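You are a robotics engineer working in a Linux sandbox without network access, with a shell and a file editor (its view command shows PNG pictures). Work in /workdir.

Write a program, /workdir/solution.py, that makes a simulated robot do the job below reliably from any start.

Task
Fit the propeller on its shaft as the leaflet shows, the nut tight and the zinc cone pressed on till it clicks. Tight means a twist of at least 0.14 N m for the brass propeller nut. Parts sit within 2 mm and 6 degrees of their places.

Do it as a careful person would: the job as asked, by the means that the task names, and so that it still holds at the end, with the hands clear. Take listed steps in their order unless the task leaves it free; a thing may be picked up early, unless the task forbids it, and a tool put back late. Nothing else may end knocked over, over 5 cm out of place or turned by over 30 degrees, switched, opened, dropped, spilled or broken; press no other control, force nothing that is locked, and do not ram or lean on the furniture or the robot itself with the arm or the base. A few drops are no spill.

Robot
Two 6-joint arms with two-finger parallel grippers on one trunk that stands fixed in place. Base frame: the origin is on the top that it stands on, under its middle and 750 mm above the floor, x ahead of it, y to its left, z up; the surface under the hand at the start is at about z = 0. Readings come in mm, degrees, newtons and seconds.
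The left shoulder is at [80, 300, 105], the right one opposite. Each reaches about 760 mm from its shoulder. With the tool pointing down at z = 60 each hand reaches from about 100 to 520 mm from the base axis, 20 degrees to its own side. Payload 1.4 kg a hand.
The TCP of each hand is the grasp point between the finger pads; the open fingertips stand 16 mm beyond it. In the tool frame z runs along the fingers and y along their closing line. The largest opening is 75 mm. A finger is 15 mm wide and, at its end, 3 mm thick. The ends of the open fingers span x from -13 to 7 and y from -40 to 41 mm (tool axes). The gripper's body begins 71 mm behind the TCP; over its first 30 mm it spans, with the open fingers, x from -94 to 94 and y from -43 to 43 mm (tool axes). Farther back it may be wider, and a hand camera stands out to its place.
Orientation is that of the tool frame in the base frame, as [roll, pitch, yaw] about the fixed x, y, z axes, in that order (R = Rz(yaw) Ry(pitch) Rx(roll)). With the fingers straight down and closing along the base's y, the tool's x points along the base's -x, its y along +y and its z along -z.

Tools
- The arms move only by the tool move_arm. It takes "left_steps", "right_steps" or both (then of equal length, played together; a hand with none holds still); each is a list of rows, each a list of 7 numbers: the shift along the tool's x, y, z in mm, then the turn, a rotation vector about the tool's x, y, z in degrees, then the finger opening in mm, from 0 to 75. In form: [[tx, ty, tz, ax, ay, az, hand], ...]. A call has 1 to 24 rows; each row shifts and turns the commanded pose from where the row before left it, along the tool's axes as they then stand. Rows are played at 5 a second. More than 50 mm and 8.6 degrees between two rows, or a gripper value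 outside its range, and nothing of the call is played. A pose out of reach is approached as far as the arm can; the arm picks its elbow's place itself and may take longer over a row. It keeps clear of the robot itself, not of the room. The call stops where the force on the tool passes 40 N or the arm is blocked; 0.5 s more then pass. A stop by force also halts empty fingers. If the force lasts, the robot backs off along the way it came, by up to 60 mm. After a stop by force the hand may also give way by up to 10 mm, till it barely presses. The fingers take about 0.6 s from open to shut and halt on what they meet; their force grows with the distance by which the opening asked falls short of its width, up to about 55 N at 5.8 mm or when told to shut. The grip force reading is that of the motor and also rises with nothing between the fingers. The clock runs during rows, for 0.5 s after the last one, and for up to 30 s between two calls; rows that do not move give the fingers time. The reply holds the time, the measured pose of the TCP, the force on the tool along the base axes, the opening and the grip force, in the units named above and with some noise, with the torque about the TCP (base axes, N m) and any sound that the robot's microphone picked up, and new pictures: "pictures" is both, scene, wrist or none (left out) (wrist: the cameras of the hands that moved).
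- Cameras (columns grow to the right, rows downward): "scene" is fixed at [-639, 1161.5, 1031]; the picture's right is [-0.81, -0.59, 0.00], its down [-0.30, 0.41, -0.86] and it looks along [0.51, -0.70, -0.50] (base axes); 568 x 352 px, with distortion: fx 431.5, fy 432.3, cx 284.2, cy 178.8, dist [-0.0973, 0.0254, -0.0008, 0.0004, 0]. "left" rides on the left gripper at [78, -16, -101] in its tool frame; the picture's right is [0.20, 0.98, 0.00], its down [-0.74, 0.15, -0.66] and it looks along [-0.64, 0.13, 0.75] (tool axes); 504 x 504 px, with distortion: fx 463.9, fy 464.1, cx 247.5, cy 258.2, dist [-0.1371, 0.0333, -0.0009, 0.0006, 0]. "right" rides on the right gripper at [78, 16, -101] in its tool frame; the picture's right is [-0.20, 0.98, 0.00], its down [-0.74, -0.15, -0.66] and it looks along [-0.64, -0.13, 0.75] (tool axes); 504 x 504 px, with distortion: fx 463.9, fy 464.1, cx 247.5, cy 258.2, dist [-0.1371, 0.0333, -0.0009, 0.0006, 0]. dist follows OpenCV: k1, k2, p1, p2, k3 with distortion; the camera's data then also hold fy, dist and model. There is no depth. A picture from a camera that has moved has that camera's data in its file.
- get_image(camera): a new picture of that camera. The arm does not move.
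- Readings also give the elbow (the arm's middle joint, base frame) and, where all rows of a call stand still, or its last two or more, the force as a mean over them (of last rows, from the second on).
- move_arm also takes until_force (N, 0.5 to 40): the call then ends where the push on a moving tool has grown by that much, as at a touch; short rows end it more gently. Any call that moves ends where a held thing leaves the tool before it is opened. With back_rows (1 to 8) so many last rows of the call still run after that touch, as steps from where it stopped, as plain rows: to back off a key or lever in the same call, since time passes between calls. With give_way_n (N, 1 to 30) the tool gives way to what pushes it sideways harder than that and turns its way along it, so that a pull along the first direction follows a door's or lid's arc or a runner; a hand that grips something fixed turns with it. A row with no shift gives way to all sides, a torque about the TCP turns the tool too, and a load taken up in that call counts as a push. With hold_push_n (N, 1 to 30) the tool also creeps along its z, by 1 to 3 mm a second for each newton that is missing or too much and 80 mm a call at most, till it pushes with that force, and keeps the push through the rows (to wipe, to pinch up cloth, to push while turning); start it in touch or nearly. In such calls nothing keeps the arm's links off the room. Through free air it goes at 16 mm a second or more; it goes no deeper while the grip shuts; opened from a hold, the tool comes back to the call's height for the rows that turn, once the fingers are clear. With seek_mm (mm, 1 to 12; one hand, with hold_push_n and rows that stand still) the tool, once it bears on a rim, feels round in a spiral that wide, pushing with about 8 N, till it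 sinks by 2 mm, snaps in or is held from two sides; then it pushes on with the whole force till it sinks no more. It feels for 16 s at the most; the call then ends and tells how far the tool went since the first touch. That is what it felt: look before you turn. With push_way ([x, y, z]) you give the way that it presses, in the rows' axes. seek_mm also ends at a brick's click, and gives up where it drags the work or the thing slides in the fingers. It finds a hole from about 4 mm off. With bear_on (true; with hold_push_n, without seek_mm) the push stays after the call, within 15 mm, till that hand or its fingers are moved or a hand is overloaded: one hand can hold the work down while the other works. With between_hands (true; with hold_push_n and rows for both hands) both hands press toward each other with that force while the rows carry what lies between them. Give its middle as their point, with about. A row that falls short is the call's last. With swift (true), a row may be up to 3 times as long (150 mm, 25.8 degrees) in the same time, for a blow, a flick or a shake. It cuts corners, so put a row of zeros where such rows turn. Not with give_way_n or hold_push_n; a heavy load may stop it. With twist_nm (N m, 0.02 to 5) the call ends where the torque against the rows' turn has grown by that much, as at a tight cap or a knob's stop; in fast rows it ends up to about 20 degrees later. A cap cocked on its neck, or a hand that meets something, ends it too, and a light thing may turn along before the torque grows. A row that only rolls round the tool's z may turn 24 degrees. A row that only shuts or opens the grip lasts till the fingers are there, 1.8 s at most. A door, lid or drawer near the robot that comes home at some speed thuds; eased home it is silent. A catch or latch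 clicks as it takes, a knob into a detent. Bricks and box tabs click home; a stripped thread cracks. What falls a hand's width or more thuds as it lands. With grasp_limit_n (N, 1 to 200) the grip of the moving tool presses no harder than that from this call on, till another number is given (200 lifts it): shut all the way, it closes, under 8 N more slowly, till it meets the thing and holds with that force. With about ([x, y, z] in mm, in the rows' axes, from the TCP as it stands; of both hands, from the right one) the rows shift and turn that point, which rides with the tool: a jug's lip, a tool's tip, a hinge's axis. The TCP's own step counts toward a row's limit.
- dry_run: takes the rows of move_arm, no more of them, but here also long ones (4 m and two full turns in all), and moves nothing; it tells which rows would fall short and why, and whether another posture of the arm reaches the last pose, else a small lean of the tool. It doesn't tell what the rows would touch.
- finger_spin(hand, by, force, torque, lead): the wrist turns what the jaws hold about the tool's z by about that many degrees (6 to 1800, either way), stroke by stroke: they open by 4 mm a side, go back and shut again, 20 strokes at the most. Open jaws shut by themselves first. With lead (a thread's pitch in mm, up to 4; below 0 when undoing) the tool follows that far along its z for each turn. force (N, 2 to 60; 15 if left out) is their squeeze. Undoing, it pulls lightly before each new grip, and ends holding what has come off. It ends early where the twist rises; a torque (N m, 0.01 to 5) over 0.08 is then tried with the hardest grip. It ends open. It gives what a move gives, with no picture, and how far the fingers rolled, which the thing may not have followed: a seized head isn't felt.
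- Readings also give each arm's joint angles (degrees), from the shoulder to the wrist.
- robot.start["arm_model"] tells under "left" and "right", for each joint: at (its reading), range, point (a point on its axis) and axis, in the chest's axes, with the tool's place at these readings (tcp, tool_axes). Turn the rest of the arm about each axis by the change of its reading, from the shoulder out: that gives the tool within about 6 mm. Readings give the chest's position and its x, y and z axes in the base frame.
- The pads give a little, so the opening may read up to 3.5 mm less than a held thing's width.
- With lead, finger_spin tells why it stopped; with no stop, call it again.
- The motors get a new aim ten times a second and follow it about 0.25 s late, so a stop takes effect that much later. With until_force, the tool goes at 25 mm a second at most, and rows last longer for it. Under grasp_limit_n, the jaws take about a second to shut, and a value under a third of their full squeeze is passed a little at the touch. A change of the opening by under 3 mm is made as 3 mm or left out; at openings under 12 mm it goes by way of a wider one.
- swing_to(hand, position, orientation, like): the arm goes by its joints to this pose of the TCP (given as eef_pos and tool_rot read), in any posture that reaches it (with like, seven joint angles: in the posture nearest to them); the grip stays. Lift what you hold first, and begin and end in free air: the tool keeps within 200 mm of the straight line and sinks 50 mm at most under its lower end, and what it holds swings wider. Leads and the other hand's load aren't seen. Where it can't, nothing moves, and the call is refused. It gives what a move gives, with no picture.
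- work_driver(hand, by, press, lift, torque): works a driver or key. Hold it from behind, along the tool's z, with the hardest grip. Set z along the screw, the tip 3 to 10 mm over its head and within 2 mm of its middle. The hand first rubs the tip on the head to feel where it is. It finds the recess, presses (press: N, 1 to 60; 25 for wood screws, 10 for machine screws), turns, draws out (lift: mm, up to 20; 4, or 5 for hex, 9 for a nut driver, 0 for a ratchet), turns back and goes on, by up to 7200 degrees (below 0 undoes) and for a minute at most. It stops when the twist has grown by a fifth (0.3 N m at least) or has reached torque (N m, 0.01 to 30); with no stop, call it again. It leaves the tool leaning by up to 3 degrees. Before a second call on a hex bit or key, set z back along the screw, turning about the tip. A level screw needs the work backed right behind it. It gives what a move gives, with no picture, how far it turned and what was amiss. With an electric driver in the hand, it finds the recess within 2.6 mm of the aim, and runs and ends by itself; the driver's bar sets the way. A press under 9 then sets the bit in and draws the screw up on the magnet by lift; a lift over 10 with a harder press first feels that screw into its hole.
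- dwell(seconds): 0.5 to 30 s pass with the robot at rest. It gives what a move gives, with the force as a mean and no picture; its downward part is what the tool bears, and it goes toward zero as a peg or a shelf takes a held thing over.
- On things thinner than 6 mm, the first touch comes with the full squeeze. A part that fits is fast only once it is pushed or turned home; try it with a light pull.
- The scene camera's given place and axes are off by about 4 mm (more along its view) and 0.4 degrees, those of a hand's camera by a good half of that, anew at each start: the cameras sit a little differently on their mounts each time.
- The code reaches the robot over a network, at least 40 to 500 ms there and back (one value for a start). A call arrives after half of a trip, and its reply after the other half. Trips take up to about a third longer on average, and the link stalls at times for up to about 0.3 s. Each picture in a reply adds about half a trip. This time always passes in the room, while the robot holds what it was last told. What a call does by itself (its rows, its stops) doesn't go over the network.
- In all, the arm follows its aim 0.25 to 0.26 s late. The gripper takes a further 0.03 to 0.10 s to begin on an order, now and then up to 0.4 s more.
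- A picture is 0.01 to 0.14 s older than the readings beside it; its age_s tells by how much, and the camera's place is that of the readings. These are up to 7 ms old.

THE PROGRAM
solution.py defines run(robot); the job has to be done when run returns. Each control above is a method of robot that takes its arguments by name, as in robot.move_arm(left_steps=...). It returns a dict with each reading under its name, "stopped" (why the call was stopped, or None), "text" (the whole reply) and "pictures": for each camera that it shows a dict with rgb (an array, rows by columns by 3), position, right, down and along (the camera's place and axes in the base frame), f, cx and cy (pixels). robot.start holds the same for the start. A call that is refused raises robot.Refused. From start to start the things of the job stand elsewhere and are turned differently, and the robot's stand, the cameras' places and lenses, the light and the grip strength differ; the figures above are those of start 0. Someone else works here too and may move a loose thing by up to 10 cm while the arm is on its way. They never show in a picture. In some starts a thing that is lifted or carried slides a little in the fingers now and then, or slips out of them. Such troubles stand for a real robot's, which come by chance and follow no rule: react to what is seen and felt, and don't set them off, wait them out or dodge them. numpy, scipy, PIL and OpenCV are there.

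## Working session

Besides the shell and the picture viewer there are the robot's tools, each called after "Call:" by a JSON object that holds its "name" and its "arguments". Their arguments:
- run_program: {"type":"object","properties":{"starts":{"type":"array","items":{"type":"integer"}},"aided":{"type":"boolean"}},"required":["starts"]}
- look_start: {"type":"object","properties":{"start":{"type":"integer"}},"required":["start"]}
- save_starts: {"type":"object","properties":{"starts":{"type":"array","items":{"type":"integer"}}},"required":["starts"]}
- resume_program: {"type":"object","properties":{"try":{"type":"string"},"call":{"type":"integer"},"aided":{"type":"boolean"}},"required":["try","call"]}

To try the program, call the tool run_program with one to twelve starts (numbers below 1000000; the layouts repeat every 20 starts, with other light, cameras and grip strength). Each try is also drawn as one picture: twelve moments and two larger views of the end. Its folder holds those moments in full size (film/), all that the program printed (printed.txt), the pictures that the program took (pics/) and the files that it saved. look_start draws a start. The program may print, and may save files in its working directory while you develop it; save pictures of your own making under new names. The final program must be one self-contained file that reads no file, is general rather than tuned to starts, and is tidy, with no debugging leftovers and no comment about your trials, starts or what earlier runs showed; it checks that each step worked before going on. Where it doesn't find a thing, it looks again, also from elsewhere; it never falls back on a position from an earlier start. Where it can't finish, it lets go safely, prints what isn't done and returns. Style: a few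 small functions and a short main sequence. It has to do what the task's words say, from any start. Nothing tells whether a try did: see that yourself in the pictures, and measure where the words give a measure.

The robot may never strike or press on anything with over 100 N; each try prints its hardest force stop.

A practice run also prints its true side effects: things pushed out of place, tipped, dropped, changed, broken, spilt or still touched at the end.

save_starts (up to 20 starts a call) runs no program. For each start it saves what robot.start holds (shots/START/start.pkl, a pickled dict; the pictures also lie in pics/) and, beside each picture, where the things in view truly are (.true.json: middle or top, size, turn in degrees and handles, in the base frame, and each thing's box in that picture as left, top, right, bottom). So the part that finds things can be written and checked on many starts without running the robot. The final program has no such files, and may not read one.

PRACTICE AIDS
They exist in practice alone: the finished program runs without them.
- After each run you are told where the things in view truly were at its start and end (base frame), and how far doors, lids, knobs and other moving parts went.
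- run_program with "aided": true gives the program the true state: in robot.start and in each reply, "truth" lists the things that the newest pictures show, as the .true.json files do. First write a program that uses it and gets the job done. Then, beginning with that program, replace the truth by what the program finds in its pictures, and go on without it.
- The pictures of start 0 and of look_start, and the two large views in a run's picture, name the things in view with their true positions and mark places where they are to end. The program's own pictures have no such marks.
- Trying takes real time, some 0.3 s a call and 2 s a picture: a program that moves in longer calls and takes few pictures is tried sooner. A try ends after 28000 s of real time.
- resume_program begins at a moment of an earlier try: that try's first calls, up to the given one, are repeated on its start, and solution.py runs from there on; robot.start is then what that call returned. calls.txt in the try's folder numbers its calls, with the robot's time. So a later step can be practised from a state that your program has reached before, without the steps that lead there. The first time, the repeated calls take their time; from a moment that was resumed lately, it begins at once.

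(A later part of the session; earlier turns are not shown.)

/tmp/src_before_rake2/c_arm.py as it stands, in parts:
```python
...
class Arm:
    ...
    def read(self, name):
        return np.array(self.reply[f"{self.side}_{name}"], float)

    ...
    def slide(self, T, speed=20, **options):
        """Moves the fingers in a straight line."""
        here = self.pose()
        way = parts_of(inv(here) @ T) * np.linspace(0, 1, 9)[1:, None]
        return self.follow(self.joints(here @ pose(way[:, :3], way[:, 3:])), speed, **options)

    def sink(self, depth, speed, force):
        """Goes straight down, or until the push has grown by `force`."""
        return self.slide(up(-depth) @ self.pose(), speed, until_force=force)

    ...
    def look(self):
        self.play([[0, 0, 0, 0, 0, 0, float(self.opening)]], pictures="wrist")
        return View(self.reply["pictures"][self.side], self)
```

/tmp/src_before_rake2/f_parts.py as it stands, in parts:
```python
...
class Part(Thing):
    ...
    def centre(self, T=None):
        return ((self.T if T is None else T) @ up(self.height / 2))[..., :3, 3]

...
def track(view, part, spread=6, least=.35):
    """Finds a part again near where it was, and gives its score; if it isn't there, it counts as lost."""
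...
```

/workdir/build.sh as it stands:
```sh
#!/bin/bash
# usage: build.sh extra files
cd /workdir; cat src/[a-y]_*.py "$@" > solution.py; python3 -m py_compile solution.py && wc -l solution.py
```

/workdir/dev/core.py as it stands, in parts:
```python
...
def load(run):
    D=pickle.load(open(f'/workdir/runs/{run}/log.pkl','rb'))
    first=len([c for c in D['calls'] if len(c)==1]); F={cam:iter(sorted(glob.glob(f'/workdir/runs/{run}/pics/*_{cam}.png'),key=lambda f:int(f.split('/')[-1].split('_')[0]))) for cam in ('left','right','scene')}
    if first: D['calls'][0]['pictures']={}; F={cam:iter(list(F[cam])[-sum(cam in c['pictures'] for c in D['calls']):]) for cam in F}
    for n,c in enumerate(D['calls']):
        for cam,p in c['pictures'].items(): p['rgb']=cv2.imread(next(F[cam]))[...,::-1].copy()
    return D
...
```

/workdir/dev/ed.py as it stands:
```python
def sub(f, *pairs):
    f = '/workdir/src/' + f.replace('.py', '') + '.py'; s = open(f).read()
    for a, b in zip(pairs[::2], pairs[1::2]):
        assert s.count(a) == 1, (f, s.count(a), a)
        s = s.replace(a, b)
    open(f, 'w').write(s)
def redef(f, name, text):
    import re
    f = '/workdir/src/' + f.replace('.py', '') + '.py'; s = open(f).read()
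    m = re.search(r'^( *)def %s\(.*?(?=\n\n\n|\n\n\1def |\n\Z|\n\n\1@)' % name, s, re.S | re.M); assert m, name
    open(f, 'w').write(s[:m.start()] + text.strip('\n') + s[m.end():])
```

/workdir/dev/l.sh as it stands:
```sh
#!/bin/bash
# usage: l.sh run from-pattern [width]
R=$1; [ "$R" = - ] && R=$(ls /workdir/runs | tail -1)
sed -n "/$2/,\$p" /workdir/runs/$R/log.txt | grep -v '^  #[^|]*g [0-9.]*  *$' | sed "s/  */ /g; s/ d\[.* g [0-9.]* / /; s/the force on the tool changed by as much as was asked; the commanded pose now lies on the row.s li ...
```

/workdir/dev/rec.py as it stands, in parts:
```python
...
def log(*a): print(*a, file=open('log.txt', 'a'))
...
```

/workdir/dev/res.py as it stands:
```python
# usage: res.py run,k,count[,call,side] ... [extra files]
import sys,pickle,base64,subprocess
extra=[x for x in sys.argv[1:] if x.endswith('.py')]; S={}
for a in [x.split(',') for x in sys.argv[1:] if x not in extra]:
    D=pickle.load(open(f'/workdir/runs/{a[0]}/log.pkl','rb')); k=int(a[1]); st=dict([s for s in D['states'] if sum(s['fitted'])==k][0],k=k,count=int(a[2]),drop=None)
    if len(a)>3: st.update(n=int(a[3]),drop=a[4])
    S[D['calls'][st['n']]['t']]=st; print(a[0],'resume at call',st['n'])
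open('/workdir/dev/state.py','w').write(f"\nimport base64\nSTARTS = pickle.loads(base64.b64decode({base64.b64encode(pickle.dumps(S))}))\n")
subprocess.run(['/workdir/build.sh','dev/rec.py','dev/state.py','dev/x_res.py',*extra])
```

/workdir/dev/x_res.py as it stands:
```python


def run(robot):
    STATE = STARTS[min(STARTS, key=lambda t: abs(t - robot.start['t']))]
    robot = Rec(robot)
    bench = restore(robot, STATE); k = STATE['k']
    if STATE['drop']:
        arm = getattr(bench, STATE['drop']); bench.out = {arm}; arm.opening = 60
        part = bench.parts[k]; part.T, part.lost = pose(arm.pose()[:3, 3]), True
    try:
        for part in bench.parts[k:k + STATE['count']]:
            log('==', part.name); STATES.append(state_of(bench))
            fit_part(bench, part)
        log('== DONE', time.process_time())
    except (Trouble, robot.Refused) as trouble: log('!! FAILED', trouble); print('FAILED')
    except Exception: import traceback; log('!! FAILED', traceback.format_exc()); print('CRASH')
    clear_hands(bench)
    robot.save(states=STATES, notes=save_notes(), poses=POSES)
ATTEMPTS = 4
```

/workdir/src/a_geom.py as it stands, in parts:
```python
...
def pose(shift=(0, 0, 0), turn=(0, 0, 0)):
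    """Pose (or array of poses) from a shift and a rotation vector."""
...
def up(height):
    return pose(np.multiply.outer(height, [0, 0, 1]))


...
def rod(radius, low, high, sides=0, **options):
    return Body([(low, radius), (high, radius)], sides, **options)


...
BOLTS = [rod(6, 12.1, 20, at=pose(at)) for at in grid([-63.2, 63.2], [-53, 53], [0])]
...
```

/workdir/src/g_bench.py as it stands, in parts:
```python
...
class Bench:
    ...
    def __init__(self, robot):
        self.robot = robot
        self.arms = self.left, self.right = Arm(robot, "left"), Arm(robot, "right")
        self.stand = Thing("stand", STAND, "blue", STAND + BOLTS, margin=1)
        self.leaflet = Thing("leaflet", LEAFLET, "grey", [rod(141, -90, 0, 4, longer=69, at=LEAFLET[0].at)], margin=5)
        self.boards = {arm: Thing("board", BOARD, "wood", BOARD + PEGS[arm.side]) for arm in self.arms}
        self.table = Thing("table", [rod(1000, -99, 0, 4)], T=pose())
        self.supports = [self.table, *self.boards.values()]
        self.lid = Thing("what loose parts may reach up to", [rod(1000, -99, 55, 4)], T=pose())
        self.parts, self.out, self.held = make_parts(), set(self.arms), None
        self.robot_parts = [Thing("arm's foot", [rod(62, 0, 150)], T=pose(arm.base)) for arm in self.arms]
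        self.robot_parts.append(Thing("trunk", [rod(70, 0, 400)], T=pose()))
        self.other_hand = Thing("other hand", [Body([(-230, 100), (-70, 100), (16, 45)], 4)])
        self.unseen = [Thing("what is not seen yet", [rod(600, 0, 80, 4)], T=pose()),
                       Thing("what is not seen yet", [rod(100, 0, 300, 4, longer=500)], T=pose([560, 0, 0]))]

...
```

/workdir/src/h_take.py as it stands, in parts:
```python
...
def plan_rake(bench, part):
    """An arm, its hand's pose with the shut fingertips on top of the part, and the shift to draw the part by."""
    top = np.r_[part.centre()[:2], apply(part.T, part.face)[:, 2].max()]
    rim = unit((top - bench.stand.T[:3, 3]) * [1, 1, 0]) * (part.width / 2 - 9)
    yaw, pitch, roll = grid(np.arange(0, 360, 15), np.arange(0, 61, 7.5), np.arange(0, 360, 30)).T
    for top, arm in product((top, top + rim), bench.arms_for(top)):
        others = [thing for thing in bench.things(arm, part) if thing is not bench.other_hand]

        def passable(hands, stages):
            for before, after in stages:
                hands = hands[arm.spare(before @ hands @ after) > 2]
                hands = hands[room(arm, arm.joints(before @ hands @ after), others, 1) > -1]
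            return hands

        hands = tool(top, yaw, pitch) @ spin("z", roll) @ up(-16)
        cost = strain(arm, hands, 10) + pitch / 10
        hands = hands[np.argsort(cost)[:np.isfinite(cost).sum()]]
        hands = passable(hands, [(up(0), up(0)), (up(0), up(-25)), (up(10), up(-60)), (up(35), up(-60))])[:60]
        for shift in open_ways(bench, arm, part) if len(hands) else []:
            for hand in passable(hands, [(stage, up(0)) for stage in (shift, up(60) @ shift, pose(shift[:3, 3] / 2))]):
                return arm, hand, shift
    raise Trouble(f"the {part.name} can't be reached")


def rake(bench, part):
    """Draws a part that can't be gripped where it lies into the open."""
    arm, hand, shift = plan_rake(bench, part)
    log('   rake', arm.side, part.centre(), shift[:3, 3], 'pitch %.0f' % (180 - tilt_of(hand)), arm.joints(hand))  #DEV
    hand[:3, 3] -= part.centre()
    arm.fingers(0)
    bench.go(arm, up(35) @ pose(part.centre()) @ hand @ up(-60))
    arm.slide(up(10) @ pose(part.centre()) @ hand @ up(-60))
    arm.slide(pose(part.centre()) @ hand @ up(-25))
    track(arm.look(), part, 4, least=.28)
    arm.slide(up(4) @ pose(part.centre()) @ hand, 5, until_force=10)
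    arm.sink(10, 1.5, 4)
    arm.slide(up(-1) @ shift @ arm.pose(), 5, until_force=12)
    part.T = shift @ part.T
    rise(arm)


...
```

Call:
{"name": "resume_program", "arguments": {"try": "032_start8", "call": 332, "aided": true}}

```text
start 8: the program ran to its end; ended at 882 s after 179 calls; force stops 0; side effects: none; picture: runs/041_start8/film.png
truly, at the start (base frame, mm): propeller shaft stand middle [319.0, 45.0, 80.0], turned -10.0 degrees; brass thrust washer middle [358.0, -126.0, 14.0], turned -143.0 degrees; white propeller middle [319.0, 266.0, 37.0], turned -90.0 degrees; orange drive sleeve middle [482.0, -380.0, 18.0], turned -163.0 degrees; steel spacer middle [331.0, -218.0, 13.0], turned -164.0 degrees; dark lock washer middle [285.0, -155.0, 18.0], turned -90.0 degrees; brass propeller nut middle [208.0, -158.0, 15.0], turned 120.0 degrees; zinc nose cone middle [456.0, -136.0, 21.0], turned -122.0 degrees; propeller board middle [315.0, 275.0, 11.0], turned -90.0 degrees; hardware board middle [315.0, -225.0, 11.0], turned -90.0 degrees; propeller leaflet middle [585.0, 25.0, 133.0], turned -90.0 degrees; used spark plug middle [224.0, -645.0, 45.0], turned -180.0 degrees; spark plug block middle [224.0, -645.0, 15.0], turned -180.0 degrees
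truly, at the end (base frame, mm): propeller shaft stand middle [319.0, 45.0, 80.0], turned -10.0 degrees; white propeller middle [318.0, 34.0, 87.0], turned -60.0 degrees; orange drive sleeve middle [319.0, 45.0, 97.0], turned -61.0 degrees; steel spacer middle [320.0, 44.0, 128.0], turned 155.0 degrees; dark lock washer middle [319.0, 45.0, 133.0], turned -125.0 degrees; brass propeller nut middle [319.0, 45.0, 140.0], turned -174.0 degrees; propeller board middle [315.0, 275.0, 11.0], turned -90.0 degrees; hardware board middle [315.0, -225.0, 11.0], turned -90.0 degrees; spark plug block middle [224.0, -645.0, 15.0], turned -180.0 degrees
```

```bash
cd /workdir; for r in 039_start4 040_start3 041_start8; do echo "--- $r"; dev/l.sh $r '== ' 150 | grep 'rake\|examine\|TROUBLE\|STOP\|put down\|DONE\|grasp' | head -22; done; grep -A9 '   rake' runs/039_start4/log.txt | grep '^  #' | cut -c1-175 | sed 's/  */ /g' | head -10
```

```text
--- 039_start4
 examine sleeve [283.4 -79.8 18.2] tilt 79 score 0.59 [(0.59, 79), (0.59, 79), (0.59, 79)] true [([283.0, -66.0, 16.0], 79)]
 rake right [283.4 -79.8 18.2] [-86.9 -23.3 0. ] pitch 8 [ 39.7 9.8 109.3 50.5 -1.4 53.5]
 examine sleeve [282.6 -80.1 18.1] tilt 79 score 0.60 [(0.6, 79), (0.59, 79), (0.59, 79)] true [([283.0, -66.0, 16.0], 79)]
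 rake right [282.6 -80.1 18.1] [-86.9 -23.3 0. ] pitch 8 [ 39.7 9.6 109.5 50.4 -1.4 53.5]
 examine sleeve [282.3 -79.8 18.3] tilt 79 score 0.61 [(0.61, 79), (0.6, 79), (0.6, 79)] true [([283.0, -66.0, 16.0], 79)]
 rake right [282.3 -79.8 18.3] [-86.9 -23.3 0. ] pitch 8 [ 39.8 9.5 109.4 50.5 -1.4 53.6]
 examine sleeve [282.6 -79.8 18.2] tilt 79 score 0.61 [(0.61, 79), (0.61, 79), (0.61, 79)] true [([283.0, -66.0, 16.0], 79)]
 rake right [282.6 -79.8 18.2] [-86.9 -23.3 0. ] pitch 8 [ 39.8 9.6 109.4 50.5 -1.4 53.6]
 examine sleeve [282.8 -80.1 18. ] tilt 79 score 0.60 [(0.6, 79), (0.6, 79), (0.6, 79)] true [([283.0, -66.0, 16.0], 79)]
 rake right [282.8 -80.1 18. ] [-86.9 -23.3 0. ] pitch 8 [ 39.7 9.6 109.4 50.4 -1.4 53.5]
 examine sleeve [282.8 -79.9 18.1] tilt 79 score 0.59 [(0.59, 79), (0.59, 79), (0.59, 79)] true [([283.0, -66.0, 16.0], 79)]
 rake right [282.8 -79.9 18.1] [-86.9 -23.3 0. ] pitch 8 [ 39.7 9.6 109.4 50.5 -1.4 53.6]
!! TROUBLE the sleeve could not be taken well
 examine sleeve [282.4 -80.1 18. ] tilt 79 score 0.61 [(0.61, 79), (0.61, 79), (0.61, 79)] true [([283.0, -66.0, 16.0], 79)]
 rake right [282.4 -80.1 18. ] [-86.9 -23.3 0. ] pitch 8 [ 39.8 9.6 109.5 50.4 -1.4 53.6]
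 examine sleeve [283. -80.3 18.1] tilt 79 score 0.60 [(0.6, 79), (0.6, 79), (0.6, 79)] true [([283.0, -66.0, 16.0], 79)]
 rake right [283. -80.3 18.1] [-86.9 -23.3 0. ] pitch 8 [ 39.7 9.6 109.4 50.4 -1.4 53.5]
 examine sleeve [282.8 -79.9 18.1] tilt 79 score 0.61 [(0.6, 79), (0.6, 79), (0.6, 79)] true [([283.0, -66.0, 16.0], 79)]
 rake right [282.8 -79.9 18.1] [-86.9 -23.3 0. ] pitch 8 [ 39.7 9.6 109.4 50.4 -1.4 53.6]
 examine sleeve [282.9 -79.9 18.1] tilt 79 score 0.61 [(0.61, 79), (0.61, 79), (0.61, 79)] true [([283.0, -66.0, 16.0], 79)]
 rake right [282.9 -79.9 18.1] [-86.9 -23.3 0. ] pitch 8 [ 39.7 9.7 109.4 50.4 -1.4 53.5]
 examine sleeve [283.2 -80.4 18.1] tilt 79 score 0.62 [(0.62, 79), (0.62, 79), (0.62, 79)] true [([283.0, -66.0, 16.0], 79)]
--- 040_start3
 examine spacer [359.4 -32.7 16.8] tilt 2 score 0.59 [(0.59, 2), (0.59, 2), (0.59, 2)] true [([353.0, -19.0, 19.0], 0)]
 rake right [359.4 -32.7 16.8] [ -0. -90. 0.] pitch 38 [ 23.4 36.9 91.5 56.7 -36.5 80.2]
 #277 t528.1 r n6 STOP 6: FORCE
 #278 t529.9 r n7 STOP 5: FORCE
 examine spacer [353.1 -22.5 17.4] tilt 2 score 0.46 [(0.45, 3), (0.45, 3), (0.45, 2)] true [([346.0, -9.0, 19.0], 0)]
 rake right [353.1 -22.5 17.4] [-23.3 -86.9 0. ] pitch 52 [ 24. 35.1 95.6 39.1 -51.6 12.2]
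 #301 t577.0 r n7 STOP 4: FORCE
 examine spacer [351.7 -25.4 16.3] tilt 2 score 0.52 [(0.52, 3), (0.52, 2), (0.52, 2)] true [([345.0, -13.0, 19.0], 0)]
 rake right [351.7 -25.4 16.3] [ -0. -90. 0.] pitch 38 [ 23.9 36.2 92.8 55.7 -36.6 80.9]
 #320 t617.5 r n7 STOP 2: FORCE
!! TROUBLE the spacer was not found
 examine spacer [205.6 306.7 11.7] tilt 94 score 0.27 [(0.27, 88), (0.23, 93), (0.23, 88)] true []
!! TROUBLE the spacer was not found
 examine spacer [347.1 -15.5 15.4] tilt 3 score 0.44 [(0.44, 3), (0.44, 2), (0.44, 2)] true [([340.0, -7.0, 19.0], 0)]
!! TROUBLE the spacer can't be reached
 examine spacer [347.2 -15.3 12.9] tilt 4 score 0.41 [(0.41, 4), (0.41, 4), (0.41, 3)] true [([340.0, -7.0, 19.0], 0)]
 examine spacer [345.7 -17. 14.4] tilt 4 score 0.43 [(0.43, 3), (0.43, 3), (0.41, 3)] true [([340.0, -7.0, 19.0], 0)]
!! TROUBLE the spacer can't be reached
--- 041_start8
 rake left [471.2 104.8 5.1] [ 0. 70. 0.] pitch 30 [-13.3 22.9 111.1 21.7 17.5 -90.1]
 #346 t572.7 l n7 STOP 7: FORCE
 at grasp, miss [-0.9 1.6 -1.9]
 #370 t606.8 l n12 STOP 9: FORCE
 #382 t621.9 l n4 STOP 4: FORCE
 #497 t867.0 l n18 STOP 3: the torque grew by the amount asked; the commanded pose is now the measured one
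 #503 t872.8 l n17 STOP 3: the torque grew by the amount asked; the commanded pose is now the measured one
== DONE 7.752723532
 #154 t279.7 r n1 d[0. 0. 0. 0. 0. 0.] w0 {} -> [305.9, -126.2, 108.1] F [-1.2, -0.8, -0.6] M [-0.02, -0.02, 0.02] w 0.0 g 42.9 
 #155 t284.4 r n20 d[-34.5 83.1 -35.1 7.5 -3.1 133.9] w0 {} -> [278.8, -68.9, 153.2] F [-0.9, 0.1, -0.7] M [0.0, 0.0, 0.02] w 0.0 g 42.3 
 #156 t285.5 r n2 d[ 1.6 -3. 24.7 0.3 -0.3 0.3] w0 {} -> [279.9, -68.5, 129.4] F [0.1, 0.2, 1.2] M [0.0, 0.02, -0.01] w 0.0 g 43.0 
 #157 t286.8 r n3 d[ 2. -2.4 46. -0. 0.1 0.1] w0 {} -> [283.5, -64.2, 83.7] F [-0.5, -0.3, 0.3] M [0.0, -0.02, 0.03] w 0.0 g 42.7 
 #158 t287.7 r n1 d[0. 0. 0. 0. 0. 0.] w0 {'pictures': 'wrist'} -> [282.8, -64.2, 83.2] F [0.3, 0.3, 0.3] M [-0.01, 0.01, 0.0] w 0.0 g 42.7 
 #159 t289.6 r n5 d[ 6.6 3. 22.6 -0. 0.1 0.2] w0 {'until_force': 10} -> [280.1, -56.1, 62.1] F [0.3, -0.7, 1.5] M [0.0, -0.02, -0.01] w 0.0 g 42.2 
 #160 t291.7 r n7 d[ 0.8 -1.5 9.9 -0. -0. 0. ] w0 {'until_force': 4} -> [280.8, -55.7, 52.1] F [-0.5, -0.3, 1.4] M [-0.06, -0.02, 0.02] w 0.0 g 42.7 
 #161 t296.2 r n19 d[ 78.3 -44.8 -13.5 -0.2 0.4 0.1] w0 {'until_force': 12} -> [194.2, -80.9, 50.0] F [0.5, 1.5, 0.8] M [0.01, 0.02, 0.0] w 0.0 g 42.7 
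 #168 t311.6 r n1 d[0. 0. 0. 0. 0. 0.] w0 {} -> [288.5, -128.6, 108.8] F [0.1, 0.6, 0.9] M [0.01, -0.03, -0.02] w 0.0 g 44.6 
 #169 t315.9 r n18 d[-40.4 68.9 -33.4 7. -2.3 120. ] w0 {} -> [278.4, -68.0, 152.5] F [-0.6, -0.8, -1.1] M [-0.01, 0.01, 0.02] w 0.0 g 44.2 
```

```bash
cd /workdir; python3 - <<'EOF'
exec(open('/workdir/dev/ed.py').read())
sub('h_take','''        hands = passable(hands, [(up(0), up(0)), (up(0), up(-25)), (up(10), up(-60)), (up(35), up(-60))])[:60]
''','''        hands = passable(hands, [(up(0), up(0)), (up(9), up(0)), (up(9), up(-20)), (up(9), up(-60)), (up(35), up(-60))])[:60]
''','''    arm.slide(up(10) @ pose(part.centre()) @ hand @ up(-60))
    arm.slide(pose(part.centre()) @ hand @ up(-25))
    track(arm.look(), part, 4, least=.28)
    arm.slide(up(4) @ pose(part.centre()) @ hand, 5, until_force=10)
    arm.sink(10, 1.5, 4)
''','''    for back in (60, 20):
        arm.slide(up(9) @ pose(part.centre()) @ hand @ up(-back))
    track(arm.look(), part, 4, least=.28)
    arm.slide(up(9) @ pose(part.centre()) @ hand, 5, until_force=10)
    arm.sink(25, 1.5, 4)
''')
sub('g_bench','STAND + BOLTS, margin=1','STAND + BOLTS + [rod(80, 0, 14, 4, longer=-10)], margin=1')
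EOF
python3 dev/res.py 032_start3,3,1,256,right 032_start5,3,1,214,right 032_start8,5,1,332,right 027_start4,2,1,147,right
```

```text
1606 solution.py
032_start3 resume at call 256
032_start5 resume at call 214
032_start8 resume at call 332
027_start4 resume at call 147
```

Call:
{"name": "resume_program", "arguments": {"try": "027_start4", "call": 147, "aided": true}}

```text
start 4: the program ran to its end; ended at 469 s after 106 calls; force stops 0; side effects: none; picture: runs/042_start4/film.png
truly, at the start (base frame, mm): propeller shaft stand middle [323.0, 34.0, 80.0], turned 95.0 degrees; brass thrust washer middle [454.0, -242.0, 10.0], turned 166.0 degrees; white propeller middle [319.0, 266.0, 37.0], turned -90.0 degrees; orange drive sleeve middle [198.0, -115.0, 36.0], turned -140.0 degrees; steel spacer middle [446.0, -104.0, 10.0], turned 180.0 degrees; dark lock washer middle [285.0, -155.0, 18.0], turned -90.0 degrees; brass propeller nut middle [424.0, -335.0, 15.0], turned 106.0 degrees; zinc nose cone middle [410.0, -163.0, 25.0], turned -93.0 degrees; propeller board middle [315.0, 275.0, 11.0], turned -90.0 degrees; hardware board middle [315.0, -225.0, 11.0], turned -90.0 degrees; propeller leaflet middle [588.0, 50.0, 133.0], turned -89.0 degrees; used spark plug middle [224.0, -645.0, 45.0], turned -180.0 degrees; spark plug block middle [224.0, -645.0, 15.0], turned -180.0 degrees
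truly, at the end (base frame, mm): propeller shaft stand middle [323.0, 34.0, 80.0], turned 95.0 degrees; white propeller middle [313.0, 31.0, 87.0], turned -127.0 degrees; orange drive sleeve middle [323.0, 34.0, 98.0], turned -127.0 degrees; steel spacer middle [446.0, -104.0, 10.0], turned 180.0 degrees; dark lock washer middle [285.0, -155.0, 18.0], turned -90.0 degrees; brass propeller nut middle [424.0, -335.0, 15.0], turned 106.0 degrees; zinc nose cone middle [410.0, -163.0, 25.0], turned -93.0 degrees; propeller board middle [316.0, 276.0, 11.0], turned -90.0 degrees; hardware board middle [315.0, -225.0, 11.0], turned -90.0 degrees; used spark plug middle [224.0, -645.0, 45.0], turned -180.0 degrees; used spark plug middle [260.0, -645.0, 45.0], turned -180.0 degrees; spark plug block middle [224.0, -645.0, 15.0], turned -180.0 degrees
sleeve: stopped in row 4 (right hand): the held thing left the tool; the commanded pose is now the measured one
```

Call:
{"name": "resume_program", "arguments": {"try": "032_start3", "call": 256, "aided": true}}

```text
start 3: the program ran to its end; ended at 690 s after 96 calls; force stops 0; side effects: none; picture: runs/043_start3/film.png
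truly, at the start (base frame, mm): propeller shaft stand middle [305.0, 35.0, 80.0], turned 16.0 degrees; brass thrust washer middle [219.0, -136.0, 14.0], turned -154.0 degrees; white propeller middle [319.0, 266.0, 37.0], turned -90.0 degrees; orange drive sleeve middle [496.0, -231.0, 16.0], turned -88.0 degrees; steel spacer middle [364.0, -152.0, 13.0], turned -158.0 degrees; dark lock washer middle [285.0, -155.0, 18.0], turned -90.0 degrees; brass propeller nut middle [402.0, -355.0, 11.0], turned 87.0 degrees; zinc nose cone middle [339.0, -227.0, 25.0], turned 172.0 degrees; propeller board middle [315.0, 275.0, 11.0], turned -90.0 degrees; hardware board middle [315.0, -225.0, 11.0], turned -90.0 degrees; propeller leaflet middle [576.0, 12.0, 133.0], turned -89.0 degrees; used spark plug middle [260.0, -645.0, 45.0], turned -180.0 degrees; used spark plug middle [224.0, -645.0, 45.0], turned -180.0 degrees; spark plug block middle [224.0, -645.0, 15.0], turned -180.0 degrees
truly, at the end (base frame, mm): propeller shaft stand middle [305.0, 36.0, 80.0], turned 16.0 degrees; brass thrust washer middle [306.0, 36.0, 55.0], turned -116.0 degrees; white propeller middle [295.0, 31.0, 87.0], turned -120.0 degrees; orange drive sleeve middle [305.0, 36.0, 98.0], turned -29.0 degrees; steel spacer middle [305.0, 36.0, 128.0], turned -176.0 degrees; dark lock washer middle [285.0, -154.0, 18.0], turned -90.0 degrees; brass propeller nut middle [402.0, -355.0, 11.0], turned 86.0 degrees; zinc nose cone middle [339.0, -226.0, 25.0], turned 172.0 degrees; propeller board middle [315.0, 275.0, 11.0], turned -90.0 degrees; hardware board middle [315.0, -224.0, 11.0], turned -90.0 degrees; used spark plug middle [224.0, -645.0, 45.0], turned -180.0 degrees; used spark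 plug middle [260.0, -645.0, 45.0], turned -180.0 degrees; spark plug block middle [224.0, -645.0, 15.0], turned -180.0 degrees
```

```bash
cd /workdir; for r in 042_start4 043_start3; do echo "--- $r"; dev/l.sh $r '== ' 150 | grep 'rake\|examine\|TROUBLE\|STOP\|put down\|DONE\|grasp' | head -22; done
```

```text
--- 042_start4
 examine sleeve [283.6 -79.9 18. ] tilt 79 score 0.60 [(0.6, 79), (0.6, 79), (0.6, 79)] true [([283.0, -66.0, 16.0], 79)]
 rake right [283.6 -79.9 18. ] [-86.9 -23.3 0. ] pitch 8 [ 39.7 9.8 109.3 50.4 -1.4 53.5]
 #160 t293.8 r n17 STOP 14: FORCE
 examine sleeve [281.9 -80.1 18.1] tilt 79 score 0.61 [(0.61, 79), (0.61, 79), (0.61, 79)] true [([283.0, -66.0, 16.0], 79)]
 rake right [281.9 -80.1 18.1] [-86.9 -23.3 0. ] pitch 8 [ 39.8 9.5 109.6 50.4 -1.4 53.6]
 #174 t327.1 r n17 STOP 14: FORCE
 examine sleeve [200.4 -93.7 17.6] tilt 79 score 0.66 [(0.66, 79), (0.65, 79), (0.65, 79)] true [([201.0, -85.0, 16.0], 79)]
 at grasp, miss [-0.4 0.4 -1.2]
 #189 t357.4 r n5 STOP 4: the held thing left the tool; the commanded pose is now the measured one
!! TROUBLE STOP 4: the held thing left the tool; the commanded pose is now the measured one
 examine sleeve [203.4 -96.5 18.6] tilt 83 score 0.63 [(0.63, 83), (0.63, 83), (0.63, 83)] true [([204.0, -87.0, 17.0], 83)]
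 at grasp, miss [-0.9 -0.1 -0.2]
 put down sleeve [ 323.3 -249.5 25. ] tilt 79
 #208 t393.6 r n9 STOP 6: FORCE
 examine sleeve [ 320.3 -248.8 25.8] tilt 83 score 0.56 [(0.56, 83), (0.23, 57)] true [([332.0, -237.0, 26.0], 83)]
 at grasp, miss [-0.1 0.8 0.8]
 #234 t436.8 r n11 STOP 8: FORCE
== DONE 23.813916886
--- 043_start3
 examine spacer [359.4 -32.5 16.7] tilt 2 score 0.47 [(0.46, 2), (0.46, 2), (0.46, 2)] true [([353.0, -19.0, 19.0], 0)]
 rake right [359.4 -32.5 16.7] [-23.3 -86.9 0. ] pitch 52 [ 23.1 35.5 95. 40.3 -51.7 10.8]
 #273 t522.4 r n17 STOP 10: FORCE
 examine spacer [357.5 -44.9 13.5] tilt 53 score 0.52 [(0.52, 53), (0.51, 46), (0.5, 45)] true [([351.0, -30.0, 14.0], 52)]
 rake right [357.5 -44.9 13.5] [-63.6 -63.6 0. ] pitch 30 [ 24.1 32.4 92.9 57.7 -29.2 82. ]
 #292 t563.2 r n17 STOP 13: FORCE
 examine spacer [356.8 -47.9 8.1] tilt 39 score 0.57 [(0.57, 36), (0.57, 34), (0.57, 34)] true [([351.0, -37.0, 12.0], 35)]
 rake right [356.8 -47.9 8.1] [ 77.9 -45. 0. ] pitch 52 [ 24.3 9.1 141.2 -17.9 -29. 66.1]
 #305 t596.4 r n17 STOP 17: FORCE
 examine spacer [360.5 -52.6 4.4] tilt 1 score 0.54 [(0.54, 1), (0.53, 1), (0.47, 11)] true [([356.0, -39.0, 4.0], 0)]
 rake right [360.5 -52.6 4.4] [-77.9 -45. 0. ] pitch 22 [ 25.5 31.6 94.8 54.6 -21.9 84.1]
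 #319 t630.2 r n17 STOP 7: FORCE
 examine spacer [288.6 -93.2 2.9] tilt 1 score 0.55 [(0.55, 1), (0.55, 1), (0.55, 1)] true [([285.0, -82.0, 4.0], 0)]
 #331 t655.1 r n4 STOP 4: FORCE
 at grasp, miss [-0.4 -0.2 -2.5]
 #346 t680.0 r n12 STOP 12: FORCE
== DONE 17.855364267
```

```bash
cd /workdir; ./build.sh dev/rec.py
```

```text
1584 solution.py
```

Call:
{"name": "run_program", "arguments": {"starts": [120,121,122,123,124], "aided": true}}

```text
start 120: the program ran to its end; ended at 611 s after 347 calls; force stops 0; side effects: none; picture: runs/044_start120/film.png
truly, at the start (base frame, mm): propeller shaft stand middle [287.0, 51.0, 80.0], turned -179.0 degrees; brass thrust washer middle [286.0, -121.0, 14.0], turned 174.0 degrees; white propeller middle [269.0, 270.0, 37.0], turned -90.0 degrees; orange drive sleeve middle [300.0, -331.0, 36.0], turned 62.0 degrees; steel spacer middle [378.0, -282.0, 13.0], turned -134.0 degrees; dark lock washer middle [235.0, -151.0, 18.0], turned -90.0 degrees; brass propeller nut middle [161.0, -173.0, 15.0], turned -61.0 degrees; zinc nose cone middle [369.0, -353.0, 21.0], turned 72.0 degrees; propeller board middle [266.0, 279.0, 11.0], turned -90.0 degrees; hardware board middle [265.0, -221.0, 11.0], turned -90.0 degrees; propeller leaflet middle [536.0, 49.0, 133.0], turned -88.0 degrees; used spark plug middle [210.0, -645.0, 45.0], turned -180.0 degrees; used spark plug middle [174.0, -645.0, 45.0], turned -180.0 degrees; spark plug block middle [174.0, -645.0, 15.0], turned -180.0 degrees
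truly, at the end (base frame, mm): propeller shaft stand middle [287.0, 51.0, 80.0], turned -179.0 degrees; white propeller middle [277.0, 54.0, 87.0], turned -161.0 degrees; orange drive sleeve middle [287.0, 51.0, 98.0], turned 109.0 degrees; steel spacer middle [287.0, 52.0, 128.0], turned -75.0 degrees; dark lock washer middle [287.0, 52.0, 133.0], turned -62.0 degrees; brass propeller nut middle [287.0, 51.0, 141.0], turned 0.0 degrees; zinc nose cone middle [287.0, 51.0, 164.0], turned 178.0 degrees; propeller board middle [265.0, 279.0, 11.0], turned -90.0 degrees; hardware board middle [265.0, -221.0, 11.0], turned -90.0 degrees; used spark plug middle [210.0, -645.0, 45.0], turned -180.0 degrees; used spark plug middle [174.0, -645.0, 45.0], turned -180.0 degrees; spark plug block middle [174.0, -645.0, 15.0], turned -180.0 degrees; propeller leaflet middle [536.0, 49.0, 133.0], turned -88.0 degrees
truly, parts that move: plug tester hood turns from 0 (shut) to 100 (open) degrees: -0 at the start, -0 to -0 on the way, -0 at the end; spark plug tester test key slides from 0 (shut) to 2 (open) mm: -0 at the start, -0 to -0 on the way, -0 at the end

start 121: the program ran to its end; ended at 757 s after 417 calls; force stops 0; side effects: none; picture: runs/044_start121/film.png
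truly, at the start (base frame, mm): propeller shaft stand middle [323.0, 145.0, 80.0], turned 7.0 degrees; brass thrust washer middle [399.0, -139.0, 14.0], turned 118.0 degrees; white propeller middle [375.0, 345.0, 37.0], turned -8.0 degrees; steel spacer middle [356.0, -218.0, 13.0], turned -125.0 degrees; dark lock washer middle [285.0, -55.0, 18.0], turned -90.0 degrees; brass propeller nut middle [179.0, -31.0, 12.0], turned -90.0 degrees; zinc nose cone middle [299.0, -224.0, 25.0], turned -43.0 degrees; propeller board middle [315.0, 375.0, 11.0], turned -90.0 degrees; hardware board middle [315.0, -125.0, 11.0], turned -90.0 degrees; propeller leaflet middle [585.0, 125.0, 133.0], turned -90.0 degrees; used spark plug middle [260.0, -545.0, 45.0], turned -180.0 degrees; used spark plug middle [224.0, -545.0, 45.0], turned -180.0 degrees; spark plug block middle [224.0, -545.0, 15.0], turned -180.0 degrees; plug tester hood middle [468.0, -650.0, 127.0], turned to -0.0 degrees (shut 0.0, open 100.0); spark plug tester middle [445.0, -650.0, 68.0], turned -90.0 degrees; spark plug tester test key middle [384.0, -672.0, 50.0], slid to -0.0 (shut 0.0, open 2.0)
truly, at the end (base frame, mm): propeller shaft stand middle [323.0, 145.0, 80.0], turned 7.0 degrees; white propeller middle [326.0, 135.0, 87.0], turned -42.0 degrees; orange drive sleeve middle [324.0, 145.0, 97.0], turned -43.0 degrees; steel spacer middle [324.0, 145.0, 128.0], turned -100.0 degrees; dark lock washer middle [323.0, 145.0, 133.0], turned 71.0 degrees; brass propeller nut middle [323.0, 145.0, 140.0], turned -75.0 degrees; zinc nose cone middle [323.0, 145.0, 164.0], turned 5.0 degrees; propeller board middle [315.0, 375.0, 11.0], turned -90.0 degrees; used spark plug middle [224.0,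 -545.0, 45.0], turned -180.0 degrees; used spark plug middle [260.0, -545.0, 45.0], turned -180.0 degrees; spark plug block middle [224.0, -545.0, 15.0], turned -180.0 degrees; hardware board middle [315.0, -125.0, 11.0], turned -90.0 degrees; spark plug tester test key middle [384.0, -672.0, 50.0], slid to -0.0 (shut 0.0, open 2.0); plug tester hood middle [468.0, -650.0, 127.0], turned to -0.0 degrees (shut 0.0, open 100.0); spark plug tester middle [445.0, -650.0, 68.0], turned -90.0 degrees; propeller leaflet middle [585.0, 125.0, 133.0], turned -90.0 degrees
truly, parts that move: plug tester hood turns from 0 (shut) to 100 (open) degrees: -0 at the start, -0 to -0 on the way, -0 at the end; spark plug tester test key slides from 0 (shut) to 2 (open) mm: -0 at the start, -0 to -0 on the way, -0 at the end
lock washer: stopped in row 4 (right hand): the held thing left the tool; the commanded pose is now the measured one
cone: stopped in row 5 (right hand): the held thing left the tool; the commanded pose is now the measured one

start 122: the program ran to its end; ended at 844 s after 460 calls; force stops 0; side effects: none; picture: runs/044_start122/film.png
truly, at the start (base frame, mm): propeller shaft stand middle [203.0, -18.0, 80.0], turned -112.0 degrees; brass thrust washer middle [284.0, -173.0, 14.0], turned 11.0 degrees; white propeller middle [270.0, 219.0, 37.0], turned -90.0 degrees; orange drive sleeve middle [150.0, -169.0, 36.0], turned 59.0 degrees; steel spacer middle [254.0, -271.0, 13.0], turned 158.0 degrees; dark lock washer middle [232.0, -202.0, 18.0], turned -90.0 degrees; brass propeller nut middle [283.0, -353.0, 15.0], turned -128.0 degrees; zinc nose cone middle [319.0, -278.0, 25.0], turned -48.0 degrees; hardware board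 middle [262.0, -272.0, 11.0], turned -90.0 degrees; propeller board middle [266.0, 228.0, 11.0], turned -90.0 degrees; propeller leaflet middle [533.0, 62.0, 133.0], turned -92.0 degrees
truly, at the end (base frame, mm): propeller shaft stand middle [203.0, -18.0, 80.0], turned -112.0 degrees; white propeller middle [193.0, -21.0, 87.0], turned -131.0 degrees; orange drive sleeve middle [203.0, -19.0, 97.0], turned 139.0 degrees; steel spacer middle [203.0, -18.0, 128.0], turned -133.0 degrees; dark lock washer middle [203.0, -19.0, 133.0], turned -37.0 degrees; brass propeller nut middle [203.0, -18.0, 140.0], turned 47.0 degrees; zinc nose cone middle [203.0, -18.0, 164.0], turned 2.0 degrees; hardware board middle [262.0, -271.0, 11.0], turned -90.0 degrees; propeller board middle [265.0, 228.0, 11.0], turned -90.0 degrees; used spark plug middle [210.0, -695.0, 45.0], turned -180.0 degrees; used spark plug middle [174.0, -695.0, 45.0], turned -180.0 degrees; spark plug block middle [174.0, -695.0, 15.0], turned -180.0 degrees

start 123: the program ran to its end; ended at 725 s after 412 calls; force stops 0; side effects: none; picture: runs/044_start123/film.png
truly, at the start (base frame, mm): propeller shaft stand middle [305.0, 35.0, 80.0], turned 16.0 degrees; brass thrust washer middle [219.0, -136.0, 14.0], turned -154.0 degrees; white propeller middle [319.0, 266.0, 37.0], turned -90.0 degrees; orange drive sleeve middle [496.0, -231.0, 16.0], turned -88.0 degrees; steel spacer middle [364.0, -152.0, 13.0], turned -158.0 degrees; dark lock washer middle [285.0, -155.0, 18.0], turned -90.0 degrees; brass propeller nut middle [402.0, -355.0, 11.0], turned 87.0 degrees; zinc nose cone middle [339.0, -227.0, 25.0], turned 172.0 degrees; propeller board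 middle [315.0, 275.0, 11.0], turned -90.0 degrees; hardware board middle [315.0, -225.0, 11.0], turned -90.0 degrees; propeller leaflet middle [576.0, 12.0, 133.0], turned -89.0 degrees; used spark plug middle [224.0, -645.0, 45.0], turned -180.0 degrees; spark plug block middle [224.0, -645.0, 15.0], turned -180.0 degrees
truly, at the end (base frame, mm): propeller shaft stand middle [305.0, 36.0, 80.0], turned 16.0 degrees; white propeller middle [295.0, 34.0, 87.0], turned -138.0 degrees; orange drive sleeve middle [305.0, 36.0, 97.0], turned -49.0 degrees; steel spacer middle [306.0, 36.0, 128.0], turned -137.0 degrees; dark lock washer middle [306.0, 36.0, 133.0], turned -105.0 degrees; zinc nose cone middle [305.0, 36.0, 164.0], turned -151.0 degrees; propeller board middle [315.0, 275.0, 11.0], turned -90.0 degrees; hardware board middle [315.0, -224.0, 11.0], turned -90.0 degrees; used spark plug middle [224.0, -645.0, 45.0], turned -180.0 degrees; spark plug block middle [224.0, -645.0, 15.0], turned -180.0 degrees
truly, parts that move: plug tester hood turns from 0 (shut) to 100 (open) degrees: -0 at the start, -0 to -0 on the way, -0 at the end
thrust washer: the thrust washer was not gripped

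start 124: the program ran to its end; ended at 805 s after 382 calls; force stops 0; side effects: none; picture: runs/044_start124/film.png
truly, at the start (base frame, mm): propeller shaft stand middle [323.0, 34.0, 80.0], turned 95.0 degrees; brass thrust washer middle [454.0, -242.0, 10.0], turned 166.0 degrees; white propeller middle [319.0, 266.0, 37.0], turned -90.0 degrees; orange drive sleeve middle [198.0, -115.0, 36.0], turned -140.0 degrees; steel spacer middle [446.0, -104.0, 10.0], turned 180.0 degrees; dark lock washer middle [285.0, -155.0, 18.0], turned -90.0 degrees; brass propeller nut middle [424.0, -335.0, 15.0], turned 106.0 degrees; zinc nose cone middle [410.0, -163.0, 25.0], turned -93.0 degrees; propeller board middle [315.0, 275.0, 11.0], turned -90.0 degrees; hardware board middle [315.0, -225.0, 11.0], turned -90.0 degrees; propeller leaflet middle [588.0, 50.0, 133.0], turned -89.0 degrees; spark plug block middle [224.0, -645.0, 15.0], turned -180.0 degrees
truly, at the end (base frame, mm): propeller shaft stand middle [323.0, 34.0, 80.0], turned 95.0 degrees; white propeller middle [312.0, 32.0, 87.0], turned -130.0 degrees; orange drive sleeve middle [322.0, 34.0, 97.0], turned -131.0 degrees; steel spacer middle [323.0, 34.0, 128.0], turned -153.0 degrees; dark lock washer middle [323.0, 34.0, 133.0], turned -76.0 degrees; brass propeller nut middle [323.0, 34.0, 140.0], turned -78.0 degrees; zinc nose cone middle [323.0, 34.0, 164.0], turned -59.0 degrees; propeller board middle [315.0, 275.0, 11.0], turned -90.0 degrees; hardware board middle [315.0, -224.0, 11.0], turned -90.0 degrees; used spark plug middle [224.0, -645.0, 45.0], turned -180.0 degrees; spark plug block middle [224.0, -645.0, 15.0], turned -180.0 degrees
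spacer: the spacer is not where it was
```

```bash
cd /workdir; python3 dev/stat.py 044 -q; grep -h 'DONE\|TROUBLE' runs/044_*/log.txt | cut -c1-120
```

```text
044_start120 DONE picks 1111111 overs 1111111 lowers 1111110 strokes 20 ['14', '1'] notflats 0 trouble 0 slips 0 thud 0
044_start121 DONE picks 1111212 overs 1121211 lowers 1121110 strokes 22 ['43', '4'] notflats 0 trouble 2 slips 2 thud 1
044_start122 DONE picks 1111111 overs 1111111 lowers 1111110 strokes 42 ['39', '10'] notflats 0 trouble 0 slips 0 thud 0
044_start123 DONE picks 2121111 overs 1111111 lowers 3141110 strokes 22 ['14', '11'] notflats 0 trouble 1 slips 0 thud 0
044_start124 DONE picks 1111111 overs 1111111 lowers 3131110 strokes 22 ['30', '6'] notflats 0 trouble 1 slips 0 thud 0
== DONE 53.484664366 343 MB
!! TROUBLE stopped in row 4 (right hand): the held thing left the tool; the commanded pose is now the measured one
!! TROUBLE stopped in row 5 (right hand): the held thing left the tool; the commanded pose is now the measured one
== DONE 59.803577258 343 MB
== DONE 55.510476819 343 MB
!! TROUBLE the thrust washer was not gripped
== DONE 60.362207907 343 MB
!! TROUBLE the spacer is not where it was
== DONE 50.704022385 343 MB
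```

```bash
cd /workdir; dev/l.sh 044_start123 '== thrust' 170 | sed '/== prop/q' | head -60; echo ......; dev/l.sh 044_start124 '== spacer' 170 | sed '/== lock/q' | head -30; dev/l.sh 044_start124 '== thrust' 170 | sed '/== prop/q' | grep 'height\|STOP\|then\|over'
```

```text
== thrust washer
 track thrust washer [ 222.7 -141.6 10.9] tilt 1 score 0.77
 plan thrust washer seat_for 342 cost 2.7 ('pitch 40', array([0., 0., 0.]), array([ 45.7, -36.3, 158.8, 15.7, -1.9, -0.8]))
 track thrust washer [ 222.7 -141.6 13.3] tilt 1 score 0.64
 track thrust washer [ 221.8 -140.8 13.7] tilt 1 score 0.64
 at grasp, miss [ -1. -0.1 -13.1]
!! TROUBLE the thrust washer was not gripped
 track spacer [ 366.6 -163.4 12.1] tilt 1 score 0.58
 track lock washer [ 285.7 -163.4 19.1] tilt 1 score 0.65
 found thrust washer [ 220.9 -141.8 13.4] tilt 2 score 0.70
 track thrust washer [ 221. -141.9 12.9] tilt 1 score 0.73
 track spacer [ 365.1 -163.4 13.4] tilt 1 score 0.62
 track lock washer [ 283.2 -163.3 21.4] tilt 1 score 0.63
 plan thrust washer seat_for 342 cost 3.2 ('pitch 40', array([0., 0., 0.]), array([ 60.3, -30.3, 154.5, 22.1, 26. , 36.9]))
 track thrust washer [ 219.1 -141.9 14.6] tilt 1 score 0.61
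 track thrust washer [ 221.5 -141.1 13.6] tilt 2 score 0.52
 at grasp, miss [-1.5 0.4 -1.3]
 in hand thrust washer [ 1.7 -1. -3.4 -0.4 1.3 0.9] score 0.53
 in hand thrust washer [-0.3 0. 0.4 -0.2 0.1 -0.5] score 0.61
 shaft [ 0.1 -1.9 -0. ] score 0.65
 aim thrust washer [ -0.9 0.2 172.1] yaw 50 true [ 0. 1. 171.5] tilt 0 yaw -115.0
 in hand thrust washer [ 0. 0. -0.1 -0.2 -0. -0.1] score 0.59
 shaft [ 0.6 -2.4 0.1] score 0.64
 aim thrust washer [ -0.1 0.3 173.6] yaw 50 true [ 0. 1. 173.5] tilt 0 yaw -115.0
 over [0, 0] [ 0. -0.1 112.9] true [ 1. 1. 162.5] tilt 0 yaw -116.0
 then [ 0.9 0.8 -7.2] true [ 2. 2. 152.5] tilt 1 yaw -116.0
 #77 t135.3 r n24 STOP 14: FORCE
 height 74.6 of 15.8 true [ 1. 1. 124.5] tilt 0 yaw -116.0
 #79 t140.5 r n24 STOP 2: FORCE
 height 72.9 of 15.8 true [ 0. 0. 122.5] tilt 1 yaw -116.0
 height 16.5 of 15.8 true [ 0. 0. 66.5] tilt 0 yaw -116.0
 shaft [-0.7 -0.1 -0.4] score 0.59
 on shaft thrust washer [ 0.5 -0.2 -2.6 0.1 -0.3 -1.6] score 0.74 true [ 0. 0. 50.5] tilt 0 yaw -116.0
== propeller
......
== spacer
 track spacer [ 437. -123.5 13.3] tilt 20 score 0.36
 track cone [ 404. -180. 23.2] tilt 1 score 0.69
 examine spacer [ 443.8 -121.5 4.7] tilt 26 score 0.52 [(0.51, 26), (0.51, 26), (0.51, 26)] true [([446.0, -104.0, 10.0], 24)]
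 plan spacer seat_for 6 cost 2.9 ('pitch 45', array([0., 0., 0.]), array([31. , 28.1, 93.6, 35. , 8.2, 1.3]))
 track spacer [ 446. -111.2 9.2] tilt 30 score 0.06
!! TROUBLE the spacer is not where it was
 track cone [ 405.3 -181.4 22.5] tilt 2 score 0.74
 found spacer [457.7 -98.7 5. ] tilt 2 score 0.61
 track spacer [458.6 -96.6 2.3] tilt 2 score 0.69
 plan spacer seat_for 38 cost 2.3 ('pitch 35', array([0., 0., 0.]), array([ 28.4, 21.9, 107.6, 12.7, -5.1, -5.1]))
 track spacer [461.2 -98.9 1. ] tilt 1 score 0.55
 track spacer [459.9 -98.9 1.9] tilt 1 score 0.49
 at grasp, miss [-0.1 0. -0.7]
 in hand spacer [ 1.3 -0.2 -1.3 0.1 1. -0.5] score 0.47
 in hand spacer [-0.1 -0. 0.2 -0.2 0.2 0.2] score 0.60
 shaft [-1. -2.4 0.2] score 0.52
 aim spacer [ -0.4 1.7 172.6] yaw 50 true [ 0. 2. 172.] tilt 0 yaw -151.0
 in hand spacer [-0. -0. 0.1 -0.1 0. -0. ] score 0.58
 shaft [-0.4 -3.1 0.2] score 0.51
 aim spacer [ -0.6 -0.3 173.2] yaw 49 true [ -1. 0. 173.] tilt 1 yaw -151.0
 over [0, 0] [-0.1 -0. 39.2] true [ 0. 0. 163.] tilt 1 yaw -150.0
 then [-0.1 0.5 -6.7] true [ 1. 1. 153.] tilt 1 yaw -150.0
 #172 t358.5 r n13 STOP 13: FORCE
 height 0.4 of -0.2 true [ 1. 1. 124.] tilt 1 yaw -150.0
 shaft [-0.6 0. -0.4] score 0.39
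 on shaft spacer [ 0.2 -0.5 0.7 -0.4 0.5 2.2] score 0.58 true [ 1. 0. 124.] tilt 0 yaw -150.0
== lock washer
 over [0, 0] [ 0.2 -0. 113.1] true [ 1. 3. 162.5] tilt 1 yaw -143.0
 then [-1.4 0.5 -8.6] true [ 0. 2. 150.5] tilt 0 yaw -143.0
 #65 t149.7 r n24 STOP 13: FORCE
 height 75.5 of 19.9 true [ 1. 2. 125.5] tilt 1 yaw -143.0
 #67 t155.6 r n22 STOP 3: FORCE
 height 73.0 of 19.9 true [ -1. 0. 123.5] tilt 1 yaw -144.0
 height 20.6 of 19.9 true [ 0. 0. 70.5] tilt 1 yaw -144.0
```

```bash
cd /workdir; cat > dev/moved.py <<'EOF'
# things that changed place while not held
import glob,pickle,sys,numpy as np
for d in sorted(sum([glob.glob('/workdir/runs/'+a+'*') for a in sys.argv[1:]],[])):
    try: D=pickle.load(open(d+'/log.pkl','rb'))
    except Exception: continue
    last={}; gripped=-1
    for n,c in enumerate(D['calls']):
        if any(c.get(s+'_grip_force',0)>15 for s in ('left','right')): gripped=n
        for t in c.get('truth',[]):
            if 'spark' in t['name'] or 'tester' in t['name']: continue
            p=np.array(t['centre'])
            if t['name'] in last:
                m,q=last[t['name']]
                big=any(k in t['name'] for k in ('stand','board','leaflet'))
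                if np.linalg.norm(p-q)>(3 if big else 8) and (big or gripped<m) and (big or q[2]<45): print(d.split('/')[-1],t['name'],m,n,q,p-q)
            last[t['name']]=(n,p)
EOF
python3 dev/moved.py 02[2-6] 044 | head -40
```

```text
022_start9 zinc nose cone 471 472 [ 283. -343.   23.] [-13.  -5.   0.]
023_start3 brass thrust washer 45 46 [ 219. -136.   14.] [  3. -31.   0.]
023_start3 brass thrust washer 46 47 [ 222. -167.   14.] [  8. -60.   0.]
023_start6 orange drive sleeve 123 124 [288. 364.  29.] [ 8.  3. -2.]
025_start8 brass thrust washer 45 46 [ 356. -131.   14.] [-15. -37.   0.]
025_start8 black lamp lid 217 217 [ 180. -162. -401.] [  0. -88.   0.]
026_start1 steel spacer 135 136 [ 356. -218.   13.] [-4. 16.  0.]
026_start1 steel spacer 136 137 [ 352. -202.   13.] [-14.  67.   0.]
026_start4 zinc nose cone 44 45 [ 410. -163.   25.] [-32. -86.   0.]
044_start124 steel spacer 141 142 [ 446. -104.   10.] [16. 26. -6.]
```

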